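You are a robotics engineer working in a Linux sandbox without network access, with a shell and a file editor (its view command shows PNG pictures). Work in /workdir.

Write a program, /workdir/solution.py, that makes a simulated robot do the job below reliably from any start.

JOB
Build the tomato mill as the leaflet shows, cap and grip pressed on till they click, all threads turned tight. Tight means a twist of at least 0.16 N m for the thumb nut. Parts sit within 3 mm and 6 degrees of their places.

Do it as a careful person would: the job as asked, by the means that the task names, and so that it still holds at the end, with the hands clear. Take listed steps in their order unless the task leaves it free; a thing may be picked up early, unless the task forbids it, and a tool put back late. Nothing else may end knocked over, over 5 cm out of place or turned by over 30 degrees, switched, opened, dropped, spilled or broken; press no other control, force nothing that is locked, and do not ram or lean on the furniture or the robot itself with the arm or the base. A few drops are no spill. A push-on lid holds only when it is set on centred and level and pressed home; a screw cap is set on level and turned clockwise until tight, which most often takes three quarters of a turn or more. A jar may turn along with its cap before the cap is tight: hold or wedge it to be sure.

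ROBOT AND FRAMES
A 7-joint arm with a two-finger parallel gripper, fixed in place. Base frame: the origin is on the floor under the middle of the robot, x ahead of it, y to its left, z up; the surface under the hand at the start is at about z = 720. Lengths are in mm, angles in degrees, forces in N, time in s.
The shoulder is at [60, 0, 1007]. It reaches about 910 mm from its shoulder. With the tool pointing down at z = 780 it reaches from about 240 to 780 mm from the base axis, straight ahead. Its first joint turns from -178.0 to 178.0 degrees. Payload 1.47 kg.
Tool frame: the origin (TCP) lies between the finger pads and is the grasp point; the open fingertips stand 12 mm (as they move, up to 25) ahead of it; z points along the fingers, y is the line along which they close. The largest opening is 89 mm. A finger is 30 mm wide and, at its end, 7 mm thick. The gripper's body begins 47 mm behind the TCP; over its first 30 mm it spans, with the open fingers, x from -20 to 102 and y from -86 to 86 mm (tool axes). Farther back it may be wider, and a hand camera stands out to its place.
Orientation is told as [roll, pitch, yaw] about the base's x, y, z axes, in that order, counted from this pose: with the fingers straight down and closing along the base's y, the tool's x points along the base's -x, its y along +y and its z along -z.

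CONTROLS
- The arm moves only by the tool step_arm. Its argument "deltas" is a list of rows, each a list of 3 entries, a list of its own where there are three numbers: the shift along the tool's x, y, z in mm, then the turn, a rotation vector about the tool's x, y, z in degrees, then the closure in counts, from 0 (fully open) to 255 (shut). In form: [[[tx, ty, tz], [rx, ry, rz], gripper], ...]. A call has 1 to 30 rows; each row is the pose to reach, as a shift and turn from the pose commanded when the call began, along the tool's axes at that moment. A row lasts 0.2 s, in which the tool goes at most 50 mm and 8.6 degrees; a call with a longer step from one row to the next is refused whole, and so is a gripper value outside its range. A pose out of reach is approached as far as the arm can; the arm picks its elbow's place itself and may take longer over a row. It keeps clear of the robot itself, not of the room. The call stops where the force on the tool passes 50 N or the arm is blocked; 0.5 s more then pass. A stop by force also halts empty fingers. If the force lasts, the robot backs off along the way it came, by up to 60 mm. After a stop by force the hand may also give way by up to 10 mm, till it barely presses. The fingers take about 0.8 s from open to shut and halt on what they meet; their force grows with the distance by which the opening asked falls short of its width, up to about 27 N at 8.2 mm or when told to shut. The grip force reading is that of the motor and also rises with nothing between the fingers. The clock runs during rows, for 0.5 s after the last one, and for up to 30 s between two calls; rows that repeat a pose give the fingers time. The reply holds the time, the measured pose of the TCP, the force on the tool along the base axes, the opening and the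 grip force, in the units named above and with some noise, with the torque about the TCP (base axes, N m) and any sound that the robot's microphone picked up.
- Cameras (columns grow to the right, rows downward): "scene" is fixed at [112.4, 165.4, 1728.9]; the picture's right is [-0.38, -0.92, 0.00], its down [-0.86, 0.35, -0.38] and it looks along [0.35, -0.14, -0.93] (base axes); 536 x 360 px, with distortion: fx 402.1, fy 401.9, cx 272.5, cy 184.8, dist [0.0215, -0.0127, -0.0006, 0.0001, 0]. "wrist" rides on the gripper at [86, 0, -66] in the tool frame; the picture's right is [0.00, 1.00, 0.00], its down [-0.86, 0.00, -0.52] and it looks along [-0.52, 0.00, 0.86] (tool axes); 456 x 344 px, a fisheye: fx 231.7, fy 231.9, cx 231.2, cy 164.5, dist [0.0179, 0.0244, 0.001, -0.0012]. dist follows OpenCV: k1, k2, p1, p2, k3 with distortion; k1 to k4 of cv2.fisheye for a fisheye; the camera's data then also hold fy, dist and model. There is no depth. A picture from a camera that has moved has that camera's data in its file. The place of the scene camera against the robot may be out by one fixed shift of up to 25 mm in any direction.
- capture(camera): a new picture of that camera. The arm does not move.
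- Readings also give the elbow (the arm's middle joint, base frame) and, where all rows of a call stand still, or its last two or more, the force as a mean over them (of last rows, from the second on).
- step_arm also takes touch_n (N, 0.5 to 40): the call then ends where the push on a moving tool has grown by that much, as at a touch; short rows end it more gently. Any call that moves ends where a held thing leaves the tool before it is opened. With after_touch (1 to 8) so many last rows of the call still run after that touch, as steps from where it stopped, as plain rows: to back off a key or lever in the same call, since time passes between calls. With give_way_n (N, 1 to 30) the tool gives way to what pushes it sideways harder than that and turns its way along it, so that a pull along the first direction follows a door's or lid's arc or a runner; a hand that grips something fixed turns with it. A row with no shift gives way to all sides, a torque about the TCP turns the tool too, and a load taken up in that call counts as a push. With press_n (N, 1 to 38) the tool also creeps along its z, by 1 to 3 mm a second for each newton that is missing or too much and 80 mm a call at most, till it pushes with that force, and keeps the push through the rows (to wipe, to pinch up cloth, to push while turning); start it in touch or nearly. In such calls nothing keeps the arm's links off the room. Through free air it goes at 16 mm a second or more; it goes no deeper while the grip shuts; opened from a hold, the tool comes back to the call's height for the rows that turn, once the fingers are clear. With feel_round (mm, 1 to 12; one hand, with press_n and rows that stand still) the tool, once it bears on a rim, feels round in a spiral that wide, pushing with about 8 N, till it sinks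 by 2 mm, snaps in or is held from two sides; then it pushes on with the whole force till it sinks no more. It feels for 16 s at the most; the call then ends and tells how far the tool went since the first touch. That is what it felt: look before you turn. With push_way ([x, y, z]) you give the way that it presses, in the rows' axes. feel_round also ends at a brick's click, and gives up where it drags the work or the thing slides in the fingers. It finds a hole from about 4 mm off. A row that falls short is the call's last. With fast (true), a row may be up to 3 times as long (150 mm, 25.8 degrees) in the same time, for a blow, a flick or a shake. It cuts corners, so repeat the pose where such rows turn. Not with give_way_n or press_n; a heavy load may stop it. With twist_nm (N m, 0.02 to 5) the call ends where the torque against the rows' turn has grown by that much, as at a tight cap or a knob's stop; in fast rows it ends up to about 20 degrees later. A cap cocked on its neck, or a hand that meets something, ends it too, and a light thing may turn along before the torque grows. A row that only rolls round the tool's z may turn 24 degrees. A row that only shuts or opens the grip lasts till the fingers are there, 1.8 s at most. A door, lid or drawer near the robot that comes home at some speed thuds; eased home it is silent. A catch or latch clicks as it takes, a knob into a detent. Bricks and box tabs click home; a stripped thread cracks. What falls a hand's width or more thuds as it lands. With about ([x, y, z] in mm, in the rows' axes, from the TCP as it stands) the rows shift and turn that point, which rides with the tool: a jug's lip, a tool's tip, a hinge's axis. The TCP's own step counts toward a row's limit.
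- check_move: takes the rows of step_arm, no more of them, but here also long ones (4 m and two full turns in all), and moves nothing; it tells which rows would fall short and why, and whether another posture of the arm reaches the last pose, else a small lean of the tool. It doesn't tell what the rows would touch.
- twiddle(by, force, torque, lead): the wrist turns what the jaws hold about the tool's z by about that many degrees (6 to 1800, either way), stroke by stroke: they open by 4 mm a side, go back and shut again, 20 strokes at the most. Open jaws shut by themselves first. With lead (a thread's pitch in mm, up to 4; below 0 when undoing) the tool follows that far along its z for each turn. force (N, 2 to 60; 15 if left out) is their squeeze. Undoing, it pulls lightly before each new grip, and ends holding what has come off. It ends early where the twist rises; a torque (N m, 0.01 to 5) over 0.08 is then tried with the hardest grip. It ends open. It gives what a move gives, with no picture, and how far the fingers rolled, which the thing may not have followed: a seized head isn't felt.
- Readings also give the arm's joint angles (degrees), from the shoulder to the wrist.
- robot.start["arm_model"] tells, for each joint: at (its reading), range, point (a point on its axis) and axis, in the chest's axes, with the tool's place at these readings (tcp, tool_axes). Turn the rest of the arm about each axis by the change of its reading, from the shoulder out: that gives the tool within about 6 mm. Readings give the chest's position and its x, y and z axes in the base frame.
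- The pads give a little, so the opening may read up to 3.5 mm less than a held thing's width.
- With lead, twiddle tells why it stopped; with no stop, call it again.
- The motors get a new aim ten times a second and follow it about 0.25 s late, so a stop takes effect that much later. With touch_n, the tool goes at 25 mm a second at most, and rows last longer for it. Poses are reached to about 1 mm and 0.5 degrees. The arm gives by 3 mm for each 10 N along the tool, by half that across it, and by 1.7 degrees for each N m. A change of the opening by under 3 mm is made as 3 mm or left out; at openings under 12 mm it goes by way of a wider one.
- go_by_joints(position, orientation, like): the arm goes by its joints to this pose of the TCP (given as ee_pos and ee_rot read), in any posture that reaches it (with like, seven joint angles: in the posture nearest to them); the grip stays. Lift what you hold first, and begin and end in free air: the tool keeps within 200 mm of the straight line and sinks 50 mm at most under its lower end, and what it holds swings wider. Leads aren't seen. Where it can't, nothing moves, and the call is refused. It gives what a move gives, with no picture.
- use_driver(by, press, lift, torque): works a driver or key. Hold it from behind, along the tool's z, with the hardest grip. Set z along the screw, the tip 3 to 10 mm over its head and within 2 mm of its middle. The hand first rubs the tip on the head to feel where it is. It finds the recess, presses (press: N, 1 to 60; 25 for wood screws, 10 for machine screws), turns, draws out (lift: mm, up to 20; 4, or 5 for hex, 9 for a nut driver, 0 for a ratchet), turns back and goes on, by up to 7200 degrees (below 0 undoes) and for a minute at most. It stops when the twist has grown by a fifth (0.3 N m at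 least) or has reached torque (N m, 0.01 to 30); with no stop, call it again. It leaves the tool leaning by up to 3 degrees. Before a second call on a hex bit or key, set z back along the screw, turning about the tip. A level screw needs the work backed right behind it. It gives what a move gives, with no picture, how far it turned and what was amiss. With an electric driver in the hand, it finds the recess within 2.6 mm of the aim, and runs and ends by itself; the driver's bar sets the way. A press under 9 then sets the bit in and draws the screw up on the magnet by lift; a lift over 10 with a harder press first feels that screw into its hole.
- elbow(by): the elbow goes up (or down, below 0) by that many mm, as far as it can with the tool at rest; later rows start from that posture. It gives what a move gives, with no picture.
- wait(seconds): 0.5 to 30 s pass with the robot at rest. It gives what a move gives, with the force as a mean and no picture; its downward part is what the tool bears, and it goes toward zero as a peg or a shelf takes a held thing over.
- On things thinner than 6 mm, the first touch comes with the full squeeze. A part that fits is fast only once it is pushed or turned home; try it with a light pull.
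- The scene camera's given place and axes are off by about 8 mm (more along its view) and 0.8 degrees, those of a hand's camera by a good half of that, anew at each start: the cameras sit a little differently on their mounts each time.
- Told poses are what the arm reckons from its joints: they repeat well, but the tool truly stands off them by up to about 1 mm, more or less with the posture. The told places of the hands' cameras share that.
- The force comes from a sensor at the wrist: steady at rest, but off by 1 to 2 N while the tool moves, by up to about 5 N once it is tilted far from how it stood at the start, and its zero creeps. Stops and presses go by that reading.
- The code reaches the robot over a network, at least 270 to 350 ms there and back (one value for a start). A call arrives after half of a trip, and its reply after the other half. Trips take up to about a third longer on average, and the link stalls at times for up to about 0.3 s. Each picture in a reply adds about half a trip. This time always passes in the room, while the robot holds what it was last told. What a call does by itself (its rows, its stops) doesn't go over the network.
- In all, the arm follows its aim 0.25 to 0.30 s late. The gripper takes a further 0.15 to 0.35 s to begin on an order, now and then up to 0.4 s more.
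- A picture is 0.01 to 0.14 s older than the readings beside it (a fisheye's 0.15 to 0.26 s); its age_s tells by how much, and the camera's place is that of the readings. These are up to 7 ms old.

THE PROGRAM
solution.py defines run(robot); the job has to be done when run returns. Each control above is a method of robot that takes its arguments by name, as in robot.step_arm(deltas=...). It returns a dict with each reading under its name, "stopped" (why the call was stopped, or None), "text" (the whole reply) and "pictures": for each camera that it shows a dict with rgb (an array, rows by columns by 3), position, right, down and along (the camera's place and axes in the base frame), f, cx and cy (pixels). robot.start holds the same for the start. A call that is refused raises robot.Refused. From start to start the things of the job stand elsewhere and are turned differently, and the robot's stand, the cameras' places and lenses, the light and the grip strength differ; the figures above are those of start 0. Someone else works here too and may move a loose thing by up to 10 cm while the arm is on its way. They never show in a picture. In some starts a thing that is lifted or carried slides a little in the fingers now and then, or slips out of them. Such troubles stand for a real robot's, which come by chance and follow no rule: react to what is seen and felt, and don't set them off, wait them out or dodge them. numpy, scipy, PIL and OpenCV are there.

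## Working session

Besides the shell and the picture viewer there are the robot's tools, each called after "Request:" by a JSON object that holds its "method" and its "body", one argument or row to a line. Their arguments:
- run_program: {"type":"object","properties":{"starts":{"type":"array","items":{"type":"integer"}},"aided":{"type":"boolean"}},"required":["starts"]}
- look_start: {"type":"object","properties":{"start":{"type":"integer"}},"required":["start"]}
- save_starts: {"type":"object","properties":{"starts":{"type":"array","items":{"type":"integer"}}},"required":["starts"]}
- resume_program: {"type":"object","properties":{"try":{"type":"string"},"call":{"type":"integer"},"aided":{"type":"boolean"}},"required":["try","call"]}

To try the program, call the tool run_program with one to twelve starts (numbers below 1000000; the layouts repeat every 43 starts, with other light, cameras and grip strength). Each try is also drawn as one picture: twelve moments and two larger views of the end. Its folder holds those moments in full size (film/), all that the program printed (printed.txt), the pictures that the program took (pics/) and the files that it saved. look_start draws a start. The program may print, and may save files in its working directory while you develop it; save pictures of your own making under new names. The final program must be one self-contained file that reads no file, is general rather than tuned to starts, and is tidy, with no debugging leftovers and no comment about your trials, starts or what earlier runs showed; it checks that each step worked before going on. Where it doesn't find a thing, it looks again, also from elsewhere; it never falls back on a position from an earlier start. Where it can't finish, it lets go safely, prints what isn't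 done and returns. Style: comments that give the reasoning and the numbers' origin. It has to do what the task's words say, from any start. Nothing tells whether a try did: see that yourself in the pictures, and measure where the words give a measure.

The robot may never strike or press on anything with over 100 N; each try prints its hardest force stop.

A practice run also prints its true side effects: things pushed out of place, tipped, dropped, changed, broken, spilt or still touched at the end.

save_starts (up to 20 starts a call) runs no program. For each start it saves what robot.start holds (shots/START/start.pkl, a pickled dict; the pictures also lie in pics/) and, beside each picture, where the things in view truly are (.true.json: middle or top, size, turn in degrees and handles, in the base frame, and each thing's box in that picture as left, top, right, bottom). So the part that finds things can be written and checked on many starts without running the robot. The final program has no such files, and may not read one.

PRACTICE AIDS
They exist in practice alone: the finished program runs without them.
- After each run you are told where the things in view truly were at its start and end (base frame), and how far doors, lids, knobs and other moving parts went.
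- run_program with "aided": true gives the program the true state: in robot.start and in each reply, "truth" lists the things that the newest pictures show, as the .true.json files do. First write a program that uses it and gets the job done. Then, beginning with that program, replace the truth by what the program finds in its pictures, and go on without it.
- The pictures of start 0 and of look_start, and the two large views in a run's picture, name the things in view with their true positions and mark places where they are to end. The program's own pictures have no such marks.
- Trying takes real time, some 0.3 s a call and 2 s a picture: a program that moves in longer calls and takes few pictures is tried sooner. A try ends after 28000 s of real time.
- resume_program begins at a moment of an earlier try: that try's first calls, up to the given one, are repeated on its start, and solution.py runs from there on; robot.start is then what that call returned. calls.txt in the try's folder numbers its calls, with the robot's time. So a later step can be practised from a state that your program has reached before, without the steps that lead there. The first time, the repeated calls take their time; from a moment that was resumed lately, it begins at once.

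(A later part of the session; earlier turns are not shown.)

```bash
cd /workdir/dev; cat src/60_grasp.py src/75_hands.py
```

```text
# ---------------------------------------------------------------- grasps

class Hold(NamedTuple):
    tool: Pose      # the TCP in the part's frame
    width: float    # of the part between the pads
    lean: float     # of the fingers against the part's axis
    cost: float


def sites(kind):
    """Where the pads may meet a part, each as (frame, width, half height of the contact).

    The frame's y is the line of closing and its z runs down the contact.
    """
    def across(width, bottom, top, x=0.0, spin=0):
        return Pose((x, 0, (bottom + top) / 2), turn(Z * spin) @ DOWN), width, (top - bottom) / 2

    def wall(radius, z, slope, spins):
        frames = [Pose((0, radius, z), turn(-X * slope) @ DOWN @ turn(Z * flip)) for flip in (0, 180)]
        return [(upright((0, 0, 0), spin) @ frame, 5, 10) for spin in spins for frame in frames]

    return {'bowl': wall(53.8, 41, 11, [0]), 'hopper': wall(64.6, 46, 17.3, [0, -20, 20, -40, 40]),
            'sieve': [across(12, 5, 22.5)], 'paddle': [across(10, 72, 101, 0, a) for a in range(0, 360, 15)],
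            'weight': [across(40, 0, 16)], 'sleeve': [across(20, 0, 20)], 'bush': [across(26, 10, 20)],
            'bar': [across(30, 0, 10, x) for x in (0, -30, 30)], 'nut': [across(28, 4, 15)],
            'crank': [across(20, 0, 12.4, 0, a) for a in (0, 180)] + [across(78, 0, 8.2, 29, a) for a in (90, 270)],
            'cap': [across(19, 0, 12.8)], 'grip': [across(22, 10, 35)]}[kind]


@functools.cache
def holds(kind):
    """Ways to hold a part, the best first: fingers along its axis, much of it between the pads, and centred."""
    found = []
    leans = range(-135, 136, 15) if kind in SMALL + ('crank',) else range(-45, 46, 15)
    for (frame, width, half), lean, side, depth in itertools.product(
            sites(kind), leans, (0, -6, 6, -11, 11), (-2, 0.5, 3, 5.5, 8, 11, 15)):
        R = turn(Y * lean)      # the contact's middle lies `depth` behind the fingertips and `side` off their middle
        contact = np.outer(np.linspace(-half, half, 21), Z) @ R + (side, 0, -depth)
        covered = 2 * half * np.mean((np.abs(contact[:, 0]) <= 14) & (contact[:, 2] <= -0.5))
        if covered >= 4.5:
            tool = frame @ Pose(R @ (-side, 0, depth - tip_reach(width)), R)
            cost = abs(lean) / 15 + 12 / covered + abs(side) / 15 + abs(frame.p[0]) / 20 + abs(depth - half) / 20
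            found.append(Hold(tool, width, lean, cost + (kind == 'hopper') * abs(frame.p[0]) / 40))
    return sorted(found, key=lambda hold: hold.cost)


def alike(kind, pose):
    """All the poses in which the part looks and fits the same."""
    spins = np.arange(0, 360, PERIOD.get(kind, 15))
    if kind in SMALL:       # one of these keeps the line of closing level, however the part leans
        spins = np.arange(0, 360, 15) + heading(pose.R[2])
    poses = [pose @ upright((0, 0, 0), a) for a in spins]
    return poses + [p @ Pose().turned(turn(X * 180), SHAPES[kind].middle) for p in poses if kind in REVERSIBLE]


def roughly(thing):
    """Poses up to 16 degrees nearer upright than the part's own: closing pads pull it straight by that much."""
    tips = [turn(unit(np.cross(thing.pose.axis, Z)) * a) for a in (8, 16)]
    return [pose for R in tips for pose in alike(thing.kind, thing.pose.turned(R, thing.middle))]


TOUCHING = -1.5     # with this much to spare the fingertips just touch


def room(tool, width, things, tips_only=False):
    """The hand's spare distance from the table and from these things, up to 10 mm; below 0 is too close.

    It needs 1.5 mm at the fingertips and more farther back, where errors of angle count too.
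    """
    local = hand_points(round(width))
    if tips_only:
        local = local[local[:, 2] > tip_reach(width) - 1]
    points, needed = tool(local), 1.5 + 0.04 * np.maximum(norm(local[:, ::2]) - 30, 0)
    spare = min((points[:, 2] - TABLE - needed).min(), 10.0)
    for thing in things:
        if spare >= TOUCHING and norm(thing.middle - tool.p) < thing.shape.radius + (70 if tips_only else 310):
            inner = thing.pose.local(points)
            near = (np.abs(inner - thing.shape.middle) < thing.shape.box.half + 22).all(1)
            spare = (thing.shape.distance(inner[near]) - needed[near]).min(initial=spare)
    return spare


def backed(tool, distance):
    return tool.shifted(-tool.axis * distance)


class Plan(NamedTuple):
    hold: Hold
    pick: Pose      # the tool as it takes the part
    opening: float
    goal: Pose      # the part where it is set down


STAND_OFF = 50.0    # from this far back the hand has its last look before it takes a part
LIFT = 45.0         # a part goes straight up this far, past its neighbours


class Planner:
    """Finds poses of the hand that the arm can reach and in which it touches nothing it should not."""

    def __init__(self, kinematics):
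        self.kinematics = kinematics
        self.failed = []    # poses of the tool that were of no use

    def ease(self, tools, things):
        """How comfortably the arm reaches all these poses, from 0 down; None if it does not."""
        q, ease = None, 0.0
        for tool in tools:
            q = self.kinematics.inverse(tool, q)
            if q is None or abs(q[6]) > 160 or not self.kinematics.clear(q, things, 78):
                return None
            # Least comfortable: the elbow nearly straight, the wrist straight or much twisted, the hand rolled far.
            ease = min(ease, -max(50 - q[3], 0) / 10 - max(25 - abs(q[5]), 0) / 8 - abs(q[4]) / 60 - abs(q[6]) / 120)
        return ease

    def promising(self, tool, width, things, least):
        """A quick test: the fingers point within 65 degrees of down, their tips are free, and it has not failed before."""
        return (tool.axis[2] < -0.42 and not any(norm(tool.p - f.p) < 12 and twist(tool, f) < 25 for f in self.failed)
                and room(tool, width, things, True) >= least)

    def rate(self, tool, width, opening, rise, things, least):
        """How good a place this is to take or leave a part that goes `rise` mm straight up.

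        None if it is out of reach, or if the hand has less than `least` to spare there.
        """
        if not self.promising(tool, width, things, least) or (spare := room(tool, opening, things)) < least:
            return None
        ease = self.ease([tool, tool.shifted(Z * rise), backed(tool, STAND_OFF)], things)
        if ease is None:
            return None
        way = [(backed(tool, d), opening) for d in (10, 22, 35, STAND_OFF)]
        way += [(tool.shifted(Z * h), width) for h in np.linspace(0, rise, 4)]
        for pose, gap in way:
            if (spare := min(spare, room(pose, gap, things))) < least:
                return None
        return ease + min(spare, 6) / 3

    def best(self, tool, width, opening, poses, rise, things, least):
        """The best of these poses for a part that is held by `tool`, or None."""
        rated = [(self.rate(pose @ tool, width, opening, rise, things, least), pose) for pose in poses]
        return max((pair for pair in rated if pair[0] is not None), key=lambda pair: pair[0], default=(0, None))[1]

    def plan(self, choice, kind, starts, goals, rise, others):
        """The best of these holds with which the part can be taken at a start and set down at a goal; or None."""
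        alone, hopeless = Thing(kind, Pose(Z * 2 * TABLE)), set()
        ranked = sorted((hold.cost + extra, k, least) for k, hold in enumerate(choice) for least, extra in ((1.2, 0), (0, 0.6)))
        for _, k, least in ranked:      # a hold that leaves next to no room counts as a worse one
            hold = choice[k]
            if k in hopeless or not (any(self.promising(start @ hold.tool, hold.width, others, 0) for start in starts) and any(
                    room(goal @ hold.tool, hold.width, others) >= 0 for goal in goals[::len(goals) // 9 + 1])):
                hopeless.add(k)
                continue
            for opening in np.minimum(max(hold.width, 10) + np.array([15, 8]), WIDEST):
                if all(room(backed(alone.pose @ hold.tool, d), opening, [alone]) > -0.5 for d in (0, 15, 30)):
                    start = self.best(hold.tool, hold.width, opening, starts, LIFT, others, least)
                    if start:
                        goal = self.best(hold.tool, hold.width, hold.width + 8, goals, rise, others, least)
                        if goal:
                            return Plan(hold, start @ hold.tool, opening, goal)
                        break
        return None

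    def viewpoints(self, camera, thing, distance, others, count):
        """Poses from which the camera sees the thing from close by, from sides well apart."""
        outward, options = turn(Z * heading(thing.middle - self.kinematics.shoulder)), []
        screens = [t for t in others if t.kind != 'board']
        for farther, lean in itertools.product((0, 40, 80, 130), (0, 15, 30, -15, 42)):
            found = []
            for roll in range(30, 331, 30):
                tool = backed(Pose(thing.middle, outward @ turn(-Y * lean) @ turn(Z * roll) @ DOWN), distance + farther)
                if room(tool, WIDEST, others + [thing]) >= 10 and self.ease([tool], others) is not None:
                    eye, points = (tool @ camera.mount).p, thing.pose(thing.shape.coat)
                    hidden = [t.shape.blocks(t.pose.local(points), t.pose.local(eye), -0.5) for t in screens]
                    found.append((roll, tool, np.any(hidden, axis=0).mean()))
            for chosen in itertools.combinations(found, count):
                rolls, tools, hidden = zip(*chosen)
                if (np.diff(rolls) >= 60).all():    # best: little hidden, close, upright and 120 degrees apart
                    spread = norm(180 + 60 * np.arange(1 - count, count, 2) - rolls)
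                    options.append((max(hidden) + farther / 400 + abs(lean) / 300 + spread / 600, tools))
            if options and min(cost for cost, _ in options) < 0.3 + farther / 150:
                break
        if not options:
            raise Trouble(f'no place from which to see the {thing.kind}')
        return list(min(options, key=lambda option: option[0])[1])


# ---------------------------------------------------------------- taking and setting down

class Handler(Worker):
    """Takes parts up, keeps an eye on them in the hand, and sets them down."""

    def take(self, thing, views, plan):
        arm, planned = self.arm, self.resting(thing)
        self.planner.failed.append(plan.pick)
        arm.jaws(plan.opening)
        self.go(backed(plan.pick, STAND_OFF))
        view = self.look()
        fit([[thing]], views + [view], self.things, (3, 3, 3, 0.01, 0.01, 0.01 if thing.kind in SMALL else 3), (4, 2, 1.5))
        if agreement(thing, [view], self.things) < SURE / 2:
            self.planner.failed.pop()
            raise Trouble(f'the {thing.kind} has been moved')
        self.grasp(thing, self.resting(thing) @ planned.inverse() @ plan.pick, plan)
        self.planner.failed.pop()
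        if thing.kind == 'paddle' and planned.tilt < 3:     # it stood on a peg, which is as grey as the board
            self.things.append(Thing('peg', planned))
        self.check(arm.line(arm.aim.shifted(Z * LIFT), 10))

    def grasp(self, thing, pick, plan):
        arm = self.arm
        if norm(backed(pick, STAND_OFF).p - arm.aim.p) > 10 or twist(pick, arm.aim) > 10:
            arm.jaws(plan.opening)
            self.go(backed(pick, STAND_OFF))
        self.check(arm.line(backed(pick, 30)))
        if not arm.line(pick, 2.5, touch_n=5) and norm(arm.pose.p - pick.p) > 2.5:
            raise Trouble(f'the fingers met something on their way to the {thing.kind}')
        arm.jaws(0)
        if not max(plan.hold.width - 4.5, 1) < arm.width < plan.hold.width + 3:
            arm.jaws(plan.opening)
            raise Trouble(f'the fingers did not close on the {thing.kind}')
        # The pads centre the part between them; a round wall they centre along their width too.
        missed = arm.pose.local(pick.p) * [thing.kind not in ('bowl', 'hopper'), 0, 1]
        self.held, self.in_hand, self.span = thing, plan.hold.tool.inverse().shifted(missed), arm.width
        self.things.remove(thing)

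    def check_grip(self):
        if self.held and self.arm.width < max(self.span - 4.5, 1):
            kind, self.held = self.held.kind, None
            raise Trouble(f'the {kind} has slipped out')

    def see_in_hand(self):
        """A picture, which also tells how the part sits between the fingers now.

        One picture cannot tell nearer from higher. Unless the part has clearly slid, its place
        across the pads is known better from how it was taken, and only its height is put right.
        """
        self.check_grip()
        view = self.look()
        (seen,), view.load = view.load, []
        closing, pinch = view.tool.R[:, 1], view.tool(Z * 15)
        axes = np.array([unit(np.cross(closing, Z)), unit(closing * [1, 1, 0]), Z]).T

        def tried(spread, drop=0, pitch=0):
            one = Thing(seen.kind, seen.pose.turned(turn(closing * pitch), pinch).shifted(-Z * drop))
            fit([[one]], [view], self.things, spread, (8, 6, 4, 3, 2, 1.5), axes, pinch)
            return edge_agreement(one, [view], self.things), one

        sag = 0.02 if seen.kind in SMALL + ('sieve',) else 1.5    # only a large part shows a small lean
        firm = tried((0.05, 2, 3, sag, sag, 0.02))
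        slid = max((tried((4, 2, 6, sag, 15, 0.02), drop, pitch) for drop in (0, 7) for pitch in (0, -12, 12, -30, 30)),
                   key=lambda pair: pair[0])
        score, seen = slid if slid[0] > firm[0] + 0.12 else firm
        self.in_hand, view.load = view.tool.inverse() @ seen.pose, [seen]
        if score < SURE / 2:
            raise Trouble(f'the {seen.kind} is not to be made out in the hand')
        return view

    def let_go(self):
        """Open the fingers and draw them back; the part is then one of the things on the table."""
        arm, thing = self.arm, self.held
        thing.pose, self.held = arm.pose @ self.in_hand, None
        self.things.append(thing)
        arm.jaws(max(self.span + 9, 14))
        self.check(arm.line(backed(arm.aim, 20), 5))
        self.check(arm.line(backed(arm.aim, STAND_OFF - 20)))

    def spots(self, thing, lying=False, gap=0.0):
        """Poses for a part at the best free place on a board: near it, in easy reach and away from the edges."""
        def cost(place):
            free = min(t.distance(place[None] + 15 * Z, 200) for t in self.but(thing, *boards)) - thing.shape.radius
            far = abs(norm((place - self.kinematics.shoulder)[:2]) - 480)
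            return 8 * max(45 - free, 0) + max(110 - free, 0) + max(far - 90, 0) + norm(place - thing.middle) / 8

        boards = [t for t in self.things if t.kind == 'board']
        places = [board.pose((x, y, 10)) for board in boards for x in range(-75, 76, 25) for y in range(-100, 101, 25)]
        leans = [turn(Y * 90), turn(-Y * 90), turn(X * 90), turn(-X * 90)] if lying else [np.eye(3)]
        return [rested(thing.kind, turn(Z * yaw) @ lean, place, BOARD + gap).pose
                for place in sorted(places, key=cost)[:1] for lean in leans for yaw in range(0, 360, 20)]

    def set_down(self, goal):
        """Set the part in the hand on a board; it may drop the last few millimetres if the fingers are in the way."""
        self.go((goal @ self.in_hand.inverse()).shifted(Z * HOVER))
        self.see_in_hand()
        tool = goal @ self.in_hand.inverse()
        self.check(self.arm.line(tool.shifted(Z * 15)))
        self.arm.line(tool.shifted(-Z * 1.5), 1.2, touch_n=3)
        self.let_go()

    def put_aside(self):
        """Get rid of the part in the hand, however it sits there: upright if that can be done."""
        hold, level = self.in_hand.inverse(), DOWN @ self.in_hand.R
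        for lying, gap in itertools.product((False, True), (0, 5)):
            goals = self.spots(self.held, lying, gap)
            if goal := self.planner.best(hold, self.span, self.span + 8, goals, HOVER, self.things, 0):
                return self.set_down(goal)
        place = goals[0](self.held.shape.middle) if goals else self.arm.pose.p
        goals = [rested(self.held.kind, turn(Z * yaw) @ level, place, BOARD + gap).pose
                 for gap in (0, 5, 12) for yaw in range(0, 360, 30)]
        if goal := self.planner.best(hold, self.span, self.span + 8, goals, HOVER, self.things, 0):
            return self.set_down(goal)
        raise Trouble(f'no place for the {self.held.kind}')

    def rearrange(self, thing, views):
        """Move a part that cannot be taken as needed to a free place: upright, or else on its side. Could it be moved?"""
        placed, others = Thing(thing.kind, self.resting(thing)), self.but(thing)
        for lying, starts, gap in itertools.product((False, True), (alike(thing.kind, placed.pose), roughly(placed)), (0, 4)):
            if lying and thing.pose.tilt < 100:
                break
            if plan := self.planner.plan(holds(thing.kind), thing.kind, starts, self.spots(thing, lying, gap), HOVER, others):
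                self.take(thing, views, plan)
                self.set_down(plan.goal)
                return True
        return False

    def withdraw(self):
        """After trouble: back out of whatever the hand is in. A part that has slipped out is lost for now."""
        arm = self.arm
        arm.wait(0.5)
        if self.held and arm.width < max(self.span - 4.5, 1):
            self.held = None
        for _ in range(8):
            if self.clear(arm.aim, arm.q, 7):
                break
            arm.line(arm.aim.shifted(Z * 20) if self.held else backed(arm.aim, 20), 2.5, touch_n=12)


HOVER = 28.0    # a part waits this far above where it first touches, so that the camera sees both
```

```bash
cd /workdir/dev; cat src/70_work.py; cat mk.py dbg.py hooks.py ed.py ex1.txt p1.py
```

```text
# ---------------------------------------------------------------- moving and looking

class Worker:
    """The arm and its camera, with what they know of the table."""

    def __init__(self, robot):
        self.robot, self.arm = robot, Arm(robot)
        self.camera = Camera(robot.start['pictures']['wrist'], self.arm.pose)
        self.kinematics = self.arm.kinematics
        self.planner = Planner(self.kinematics)
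        self.things, self.mill = [], []     # all that is known to stand on the table; those of it that are built in
        self.held = self.in_hand = None     # the part between the fingers; its pose in the tool frame
        self.span = 0.0                     # the opening read when the fingers closed on it
        self.area = self.kinematics.shoulder + turn(Z * 30) @ (400 * X), 800    # all that the arm can reach

    def but(self, *things):
        return [t for t in self.things if t not in things]

    def loose(self, *kinds):
        return [t for t in self.but(*self.mill) if t.kind in (kinds or COUNT)]

    def check(self, went):
        if not went:
            raise Trouble(f'a move was stopped ({self.arm.stopped})')

    def clear(self, tool, q, margin):
        """Are the hand, what it holds and the forearm clear of everything?"""
        if self.held:
            points, gap = (tool @ self.in_hand)(self.held.shape.skin(5)), margin + 2
            if points[:, 2].min() - TABLE < gap or any(t.distance(points, gap) < gap for t in self.things):
                return False
        return room(tool, self.arm.width, self.things) >= margin and self.kinematics.clear(q, self.things)

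    def straight(self, a, b, q):
        """Is the straight way from a to b within reach and clear? q are joints near it."""
        for share in np.linspace(0, 1, int(max(norm(b.p - a.p) / 12, twist(a, b) / 6)) + 2)[1:]:
            tool = between(a, b, share)
            q = self.kinematics.inverse(tool, q)
            if q is None or not self.clear(tool, q, -1.0):
                return False
        return True

    def raised(self, tool, height):
        """The pose lifted to this height, and drawn in or out as far as reach demands; and its joints."""
        tool = tool.shifted(Z * max(height - tool.p[2], 0))
        for _ in range(25):
            if (q := self.kinematics.inverse(tool)) is not None:
                return tool, q
            out = (tool.p - self.kinematics.shoulder) * [1, 1, 0]
            tool = tool.shifted(unit(out) * (-15 if norm(out) > 450 else 15))
        return tool, None

    def go(self, goal):
        """Through free air to the goal: up as far as needed, over by the joints, and down."""
        arm = self.arm
        for height in (0, 800, 840, 880, 920, 960, 1000, 1040, 1080, 1120):
            (a, first), (b, last) = self.raised(arm.aim, height), self.raised(goal, height)
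            if first is None or last is None:
                continue
            way = np.linspace(first, last, int(np.abs(last - first) @ [1, 1, 1, 1, 0.5, 0.5, 0.25] / 2) + 2)
            if (all(self.clear(self.kinematics.forward(q)[0], q, 7.0) for q in way)
                    and self.straight(arm.aim, a, first) and self.straight(b, goal, last)):
                break
        else:
            raise Trouble('no clear way')
        if norm(a.p - arm.aim.p) > 1:
            self.check(arm.line(a))
        # Pieces of up to 60 degrees keep the joints' own way close to the one that was checked.
        pieces = int(np.abs((last - arm.q) * [1, 1, 1, 1, 1, 1, 0.4]).max() / 60) + 1
        for q in np.linspace(arm.q, last, pieces + 1)[1:-1]:
            self.check(arm.by_joints(self.kinematics.forward(q)[0], q))
        self.check(arm.by_joints(b, last))
        if norm(goal.p - b.p) > 1:
            self.check(arm.line(goal))
        if norm(goal.p - arm.pose.p) > 4:
            raise Trouble('the arm fell short')

    def look(self):
        view = View(self.camera, self.robot.capture(camera='wrist')['pictures']['wrist']['rgb'], self.arm.pose, self.arm.width)
        if self.held:
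            view.load = [Thing(self.held.kind, view.tool @ self.in_hand)]
        return view

    def look_from(self, tools):
        """A picture from each of these poses, beginning at the nearer end."""
        turns = [np.abs(self.kinematics.inverse(tool) - self.arm.q).max() for tool in (tools[0], tools[-1])]
        views = []
        for tool in tools[::-1] if turns[1] < turns[0] else tools:
            self.go(tool)
            views.append(self.look())
        return views

    def look_at(self, thing, count=2):
        distance = 55 + 0.7 * thing.shape.radius
        return self.look_from(self.planner.viewpoints(self.camera, thing, distance, self.but(thing), count))

    def sweep(self, radius, height):
        """Five looks down on the table from an arc round the shoulder; the hand leans out of the picture."""
        tools = []
        for azimuth in np.linspace(-40, 100, 5):
            outward = turn(Z * azimuth)
            tool = Pose(R=outward @ turn(-Y * 33) @ turn(Z * 180) @ DOWN)
            eye = self.kinematics.shoulder * [1, 1, 0] + outward[:, 0] * radius + Z * height
            tool, q = self.raised(tool.shifted(eye - tool(self.camera.mount.p)), 0)
            if q is not None and self.clear(tool, q, 10):
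                tools.append(tool)
        return self.look_from(tools) if tools else []

    def survey(self):
        """Find the stand, calibrate the camera on it, and find everything else."""
        self.check(self.arm.line(self.arm.pose.shifted(Z * max(1060 - self.arm.pose.p[2], 0))))
        mount = self.camera.mount
        for arc in ARCS[:1] * 2 + ARCS[2:]:
            views = self.sweep(*arc)
            self.camera.balance(views)
            for stand, _ in identify('stand', views, [], *self.area)[:1]:
                self.things = [stand]
                close = self.look_at(stand, 3)
                fit([[stand]], close + nearest(views, stand, 2), [], FLAT, (20, 14, 10, 7, 5, 3, 2, 1.5, 1.5), calibrate=True)
                if min(agreement(stand, [view], []) for view in close) > SURE:
                    self.stand, self.mill = stand, [stand]
                    self.see_furniture(views + close)
                    return self.take_stock(views + close)
                self.camera.mount = mount
        raise Trouble('the stand is not to be found')

    def see_furniture(self, views):
        """The two boards, and the leaflet, which stands behind the work and faces the one who does it."""
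        for _ in range(2):
            self.things += [board for board, _ in identify('board', views, self.things, *self.area)[:1]]
        board = self.things[-1].pose
        ahead = board.R[:, 1] * np.sign(board.R[:, 1] @ self.stand.middle)
        middle, facing = np.mean([t.middle for t in self.things], axis=0), round(heading(ahead)) - 90
        for leaflet, _ in identify('leaflet', views, self.things, middle + 400 * ahead, 350, range(facing - 12, facing + 13, 4))[:1]:
            leaflet.pose = leaflet.pose.shifted(-12 * ahead)     # to spare, as it is seen only from afar
            self.things.append(leaflet)

    def take_stock(self, views, mirages=()):
        """Forget loose parts that these pictures do not bear out, and add those that are missing."""
        for thing in self.loose():
            if agreement(thing, nearest(views, thing, 2), self.things) < 0.1:
                self.things.remove(thing)
        for kind, count in COUNT.items():
            for _ in range(count - sum(t.kind == kind for t in self.things + [self.held] if t)):
                found = [thing for thing, score in identify(kind, views, self.things, *self.area) if score > 0.15
                         and not any(m.kind == kind and norm(m.middle - thing.middle) < 15 for m in mirages)]
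                self.things += found[:1]

    def find(self, kind):
        """A loose part of this kind, seen from close by just now, with those pictures."""
        mirages = []
        for arc in [None] + ARCS + ARCS[:1]:
            if arc:
                self.take_stock(self.sweep(*arc), mirages)
            for thing in sorted(self.loose(kind), key=lambda t: t.pose.tilt):
                if views := self.locate(thing):
                    return thing, views
                self.things.remove(thing)
                mirages.append(thing)
        raise Trouble(f'the {kind} is not to be found')

    def locate(self, thing):
        """Two close looks tell how a loose part lies; None if it is not there, nor moved to a place nearby."""
        for _ in range(3):
            views, others = self.look_at(thing), self.but(thing)
            best, score = settle(thing, views, others, 3)
            if score > SURE and min(agreement(best, [view], others) for view in views) > SURE / 2:
                thing.pose = best.pose
                self.rest(thing, views)
                self.see_neighbours(thing, views)
                return views
            found = identify(thing.kind, views[-1:], others, thing.middle, 130)
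            if not found or found[0][1] < SURE:
                return None
            thing.pose = found[0][0].pose
        return None

    def see_neighbours(self, thing, views):
        """The fingers have to get in between the part and those next to it."""
        for other in self.loose():
            if other is not thing and other.distance(thing.pose(thing.shape.skin(8))) < 45:
                best, score = settle(other, views, self.but(other), 2)
                if score > SURE:
                    other.pose = best.pose
                    self.rest(other, views)

    def rest(self, thing, views):
        """Put right what edges tell badly: which end is which, and whether the part stands quite upright."""
        others = self.but(thing)
        if thing.pose.axis[2] < 0 if thing.kind in REVERSIBLE else thing.kind in ('cap', 'grip') and wrong_end(thing, views):
            thing.turn_over()
            fit([[thing]], views, others, FREE, (3, 2, 1.5))
        before, score = thing.pose, agreement(thing, views, others)
        if before.tilt < (20 if thing.kind == 'crank' else 6):
            thing.pose = before.turned(swing(before.axis, Z), thing.middle)
            fit([[thing]], views, others, (5, 5, 5, 0.01, 0.01, 5), (3, 2, 1.5))
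            if agreement(thing, views, others) < score - 0.06:
                thing.pose = before

    def resting(self, thing):
        """The thing's pose with its height taken from what it lies on, which is surer than pictures."""
        afloat = float_height(thing, self.things)
        return thing.pose.shifted(-Z * afloat * (abs(afloat) < 5))


# Radius and height of the camera's arcs: over the work, over the far side, and over the near side.
ARCS = [(470, 1150), (640, 1100), (300, 1100)]
SURE = 0.3      # from close by a real part agrees by 0.4 to 0.85, something like it by 0.25 at most


"""mk.py [final | RUNDIR MARK 'code']"""
import glob,sys,pickle,base64,zlib
src=''.join(open(f).read() for f in sorted(glob.glob('/workdir/dev/src/*.py')))
if sys.argv[1:]!=['final']:
    R=A=''
    if len(sys.argv)>2:
        d=pickle.load(open('/workdir/runs/%s/dump.pkl'%sys.argv[1],'rb')); m=sys.argv[2]
        s=d['shots'][int(m[1:])]['after'] if m[0]=='p' else d['marks'][int(m)]
        R=base64.b64encode(zlib.compress(pickle.dumps(dict(start=d['start'],state=s,marks=[k for k in d['marks'] or [] if k['n']<=s['n']])))).decode(); A=sys.argv[3]; print('resume at call',s['n'])
    src+='\nRESUME=%r\nAFTER=%r\nHOOKS=%r\n'%(R,A,open('/workdir/dev/hooks.py').read())+open('/workdir/dev/dbg.py').read()
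open('/workdir/solution.py','w').write(src); compile(src,'s','exec')


# ======================= development harness =======================
import pickle, time, traceback, base64, zlib
LOG=open('log.txt','w'); SHOTS=[]; ST={'n':0,'b':None,'depth':0,'t':0}
NAMES={'mill stand':'stand','catch bowl':'bowl','red hopper':'hopper','sieve disc':'sieve','mill paddle':'paddle','press weight':'weight','orange sleeve':'sleeve','bridge bar':'bar','flanged bush':'bush','mill crank':'crank','thumb nut':'nut','red cap':'cap','wooden grip':'grip'}
np.set_printoptions(suppress=True,linewidth=200)
def log(*a): print(*a,file=LOG,flush=True)
def fm(v,n=1): return '['+' '.join('%.*f'%(n,x) for x in v)+']'
def state():
    b=ST['b']; return dict(things=[(t.kind,t.pose.p.copy(),t.pose.R.copy()) for t in b.things],mill=[b.things.index(t) for t in b.mill if t in b.things],held=b.held.kind if b.held else None,span=getattr(b,'span',0),
        in_hand=(b.in_hand.p,b.in_hand.R) if b.held else None,mount=(b.camera.mount.p,b.camera.mount.R),white=b.camera.white,counts=b.arm.counts,n=ST['n'])
class Spy:
    def __init__(s,r): s.r=r; s.start=r.start; s.Refused=r.Refused
    def __getattr__(s,name):
        def call(**kw):
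            if SHOTS and 'after' not in SHOTS[-1]: SHOTS[-1]['after']=state()
            try: o=getattr(s.r,name)(**kw)
            except s.r.Refused as e: log('  REFUSED',name,e); raise
            ST['n']+=1; b=ST['b']
            if name=='capture':
                SHOTS.append(dict(rgb=o['pictures'][kw['camera']]['rgb'],p=b.arm.pose.p,R=b.arm.pose.R,w=b.arm.width,truth=o.get('truth'),before=state(),n=ST['n'])); log('  #%d picture %d'%(ST['n'],len(SHOTS)-1)); return o
            ST['t']=o['time_s']; opt={k:v for k,v in kw.items() if k not in('deltas','position','orientation','like','push_way')}
            txt=[l for l in o['text'].split('\n') if not l.startswith(('joints allow','stopped','mean force','time_s','ee_','wrist_force','ft_torque','grip_width','gripper_force','joint angles','elbow','chest','truth'))]
            log('  #%d %.0fs %s%s'%(ST['n'],o['time_s'],name[:4],len(kw['deltas']) if 'deltas' in kw else ''),opt or '','p',fm(o['ee_pos']),'F',fm(o['wrist_force']),'T',fm(o['ft_torque'],2),'w',o['grip_width'],'STOP '+str(o['stopped']).replace('the force on the tool changed by as much as was asked; the commanded pose now lies on the row\'s line, as far along as the tool got','touch') if o['stopped'] else '',' | '.join(txt)[:300])
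            return o
        return call
def wrapm(cls,name,after):
    f=getattr(cls,name)
    def g(self,*a,**k):
        t0=time.process_time(); r=f(self,*a,**k); s=after(self,r,*a,**k)
        if s: log(name,s,'(%.1fs)'%(time.process_time()-t0))
        return r
    setattr(cls,name,g)
def tr(th):
    T=[t for s in SHOTS[-2:] for t in s['truth'] or [] if NAMES.get(t['name'])==th.kind]
    if not T: return ''
    t=min(T[::-1],key=lambda t:norm(t['centre']-th.middle)); return ' err %s true tilt %d yaw %d'%(fm(th.middle-t['centre']),t['tilt'],t['yaw'])
def sh(th): return '%s %s tilt %.1f yaw %.1f'%(th.kind,fm(th.middle),th.pose.tilt,th.pose.yaw)+tr(th)
def dump():
    b=ST['b']; c=b.camera
    pickle.dump(dict(shots=SHOTS,lens=dict(f=c.focal[0],fy=c.focal[1],cx=c.centre[0],cy=c.centre[1],dist=c.dist),marks=ST.get('marks'),start={k:v for k,v in b.robot.start.items()}),open('dump.pkl','wb'))
exec(HOOKS)
_Builder=Builder
class Builder(_Builder):
    def __init__(s,robot): ST['b']=s; _Builder.__init__(s,robot)
_run=run
def run(robot):
    try:
        if RESUME:
            R=pickle.loads(zlib.decompress(base64.b64decode(RESUME))); spy=Spy(robot); now=robot.start; spy.start=R['start']; b=Builder(spy); s=R['state']; ST['n']=s['n']
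            b.things=[Thing(k,Pose(p,M)) for k,p,M in s['things']]; b.mill=[b.things[i] for i in s['mill']]; b.stand=b.mill[0]; b.camera.mount=Pose(*s['mount']); b.camera.white=s['white']; b.arm.counts=s['counts']
            if s['held'] is not None: b.in_hand=Pose(*s['in_hand']); b.held=Thing(s['held'],Pose(now['ee_pos'])); b.span=s['span']
            ST['marks']=R.get('marks',[]); b.arm.wait(0.5); exec(AFTER,dict(globals(),b=b))
        else: _run(Spy(robot))
    except Exception: log(traceback.format_exc()); print(traceback.format_exc()[-400:])
    finally: dump()
_ti=Trouble.__init__
def _tn(s,*a): _ti(s,*a); log('TROUBLE',*a)
Trouble.__init__=_tn
def _ts(s,r,*a,**k):
    return '\n'.join('   '+sh(t) for t in s.things if t not in s.mill or t.kind=='stand')
wrapm(Worker,'take_stock',_ts)
wrapm(Worker,'locate',lambda s,r,t,*a,**k:sh(t)+(' sc '+fm([agreement(t,[v],s.things) for v in r],2) if r else ' NOT THERE'))
wrapm(Planner,'plan',lambda s,r,*a,**k:'lean %d cost %.1f tool %s open %.0f goal %s tilt %.0f'%(r.hold.lean,r.hold.cost,fm(r.hold.tool.p),r.opening,fm(r.goal.p),r.goal.tilt) if r else 'NONE')
def _ih(s,r,*a,**k):
    old=Pose(*SHOTS[-1]['before']['in_hand']); h=r.load[0]; m=h.shape.middle; v=r.load; r.load=[]; e=edge_agreement(h,[r],s.things); r.load=v
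    return 'd %s rot %s sc %.2f '%(fm(s.in_hand(m)-old(m),2),fm(turn_of(s.in_hand.R@old.R.T)),e)+sh(h)
wrapm(Handler,'see_in_hand',_ih)
def _sm(s,r,v,*a,**k):
    return 'd %s sc %.2f '%(fm(s.stand.pose.p-SHOTS[-1]['before']['things'][0][1],2),max(agreement(t,v[-1:],s.things) for t in s.mill[:3]))+sh(s.stand)
wrapm(Builder,'see_mill',_sm)
wrapm(Builder,'see_guide',lambda s,r,step,v:step.on!='stand' and 'sc %.2f '%agreement(s.built(step.on),v,s.things)+sh(s.built(step.on)))
wrapm(Builder,'lower',lambda s,r,step,goal:'%s %s left %s'%(step.kind,r,fm(s.arm.pose.p-(goal@s.in_hand.inverse()).p)))
_sk=Arm.sink
def _sink(s,h,up): _sk(s,h,up); log('   sunk to %.1f'%((s.pose.p-h.p)@up))
Arm.sink=_sink
def _in(s,r,step,t):
    V=[View(s.camera,c['rgb'],Pose(c['p'],c['R']),c['w']) for c in SHOTS[-2:]]
    return '%s off %s sc %.2f '%(r is not None,fm(t.pose.p-s.goal_near(step,t.pose).p),agreement(t,V,s.things))+sh(t)
wrapm(Builder,'inspect',_in)
wrapm(Builder,'do',lambda s,r,step:ST.setdefault('marks',[]).append(state()) or '=== %s call %d mark %d t %.0f'%(step.kind,ST['n'],len(ST['marks'])-1,ST['t']))
wrapm(Worker,'survey',lambda s,r:ST.setdefault('marks',[]).append(state()) or '=== call %d'%ST['n'])
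def sub(f,a,b):
    import glob
    f=glob.glob('/workdir/dev/src/%s*.py'%f)[0]
    s=open(f).read(); assert s.count(a)==1,(f,a,s.count(a)); open(f,'w').write(s.replace(a,b))
def span(f,a,z,b):
    """replace from a up to (not including) z"""
    import glob
    f=glob.glob('/workdir/dev/src/%s*.py'%f)[0]
    s=open(f).read(); assert s.count(a)==1,(f,a,s.count(a)); i=s.index(a); j=s.index(z,i+1) if z else len(s); open(f,'w').write(s[:i]+b+s[j:])
step=STEPS[-1]; arm=b.arm
goal=b.goal_near(step,arm.pose@b.in_hand); b.lower(step,goal); b.let_go(); b.look()
arm.jaws(0); up=goal.axis
top=Pose(goal(Z*(38+2+tip_reach(0))),arm.aim.R)
arm.line(top.shifted(up*6),10); arm.line(top.shifted(-up*5),1,touch_n=2)
for f in (3,4,5,6,7,8,10,12,14,16,18,20,23,26,30):
    arm.press(f,8,up)
    if 'snap' in arm.text: break
arm.press(1.5,10,up); arm.line(arm.aim.shifted(Z*50),5); arm.jaws(88); b.look()
from common import *
class Done(Exception): pass
class Fake:
    start=pickle.load(open('../shots/0/start.pkl','rb'))
class B(Builder):
    def find(s,kind): return (s.cur if s.cur.kind==kind else s.loose(kind)[0]),[]
    def locate(s,t): return [1]
    def take(s,t,v,p): s.note.append('%s(%d) lean %d c%.1f'%(t.kind,t.pose.tilt,p.hold.lean,p.hold.cost)); s.last=t
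    def set_down(s,g): s.note.append('->stage tilt %d z %.0f'%(g.tilt,g.p[2])); s.last.pose=g
for n in map(int,sys.argv[1:]):
    cam,V,T=cached(n); b=B(Fake); b.camera=cam; b.things=T; b.stand=T[0]; b.mill=[T[0]]; out=[]
    for a,c2 in zip(V[8::2],V[9::2]):
        k=NAMES[a.tag[0]]; c=np.array(a.tag[1]); cand=[t for t in T if t.kind==k and norm(t.middle-c)<20]
        if cand and k!='paddle':
            best,sc=settle(cand[0],[a,c2],[t for t in T if t is not cand[0]],2)
            if sc>.3: cand[0].pose=best.pose; tl=best.pose.tilt; b.rest(cand[0],[a,c2])
            if sc>.3 and k in('cap','grip') and abs(tl-cand[0].pose.tilt)>20 or angle_between(best.pose.axis,cand[0].pose.axis)>90 and k not in REVERSIBLE and sc>.3: out.append('FLIPPED '+k)
    for t in T[4:]:
        if t.pose.tilt<8: t.pose=t.pose.turned(swing(t.pose.axis,Z),t.middle)
        t.pose=t.pose.shifted(-Z*float_height(t,T))
    for s in STEPS:
        b.cur=th=b.loose(s.kind)[0]; b.note=[]; t0=time.time()
        try: b.planner.viewpoints(cam,th,55+.7*th.shape.radius,b.but(th),2)
        except Trouble as e: out.append(str(e))
        t1=time.time()
        try: g=b.fetch(s)
        except Trouble as e: b.note.append('FAIL %s(%d)'%(s.kind,th.pose.tilt)); g=b.goals(s)[0]
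        dt=time.time()-t1; th.pose=g; t2=time.time()
        try: b.planner.viewpoints(cam,th,55+.7*th.shape.radius,b.but(th),2)
        except Trouble as e: out.append('mill: '+str(e))
        dv=time.time()-t2+t1-t0
        if len(b.note)>1 or 'lean 0' not in b.note[0] or dt>3 or dv>3: out.append(' '.join(b.note)+' %.0f+%.0fs'%(dt,dv))
        b.mill.append(th)
    print(n,'; '.join(out),flush=True)
```

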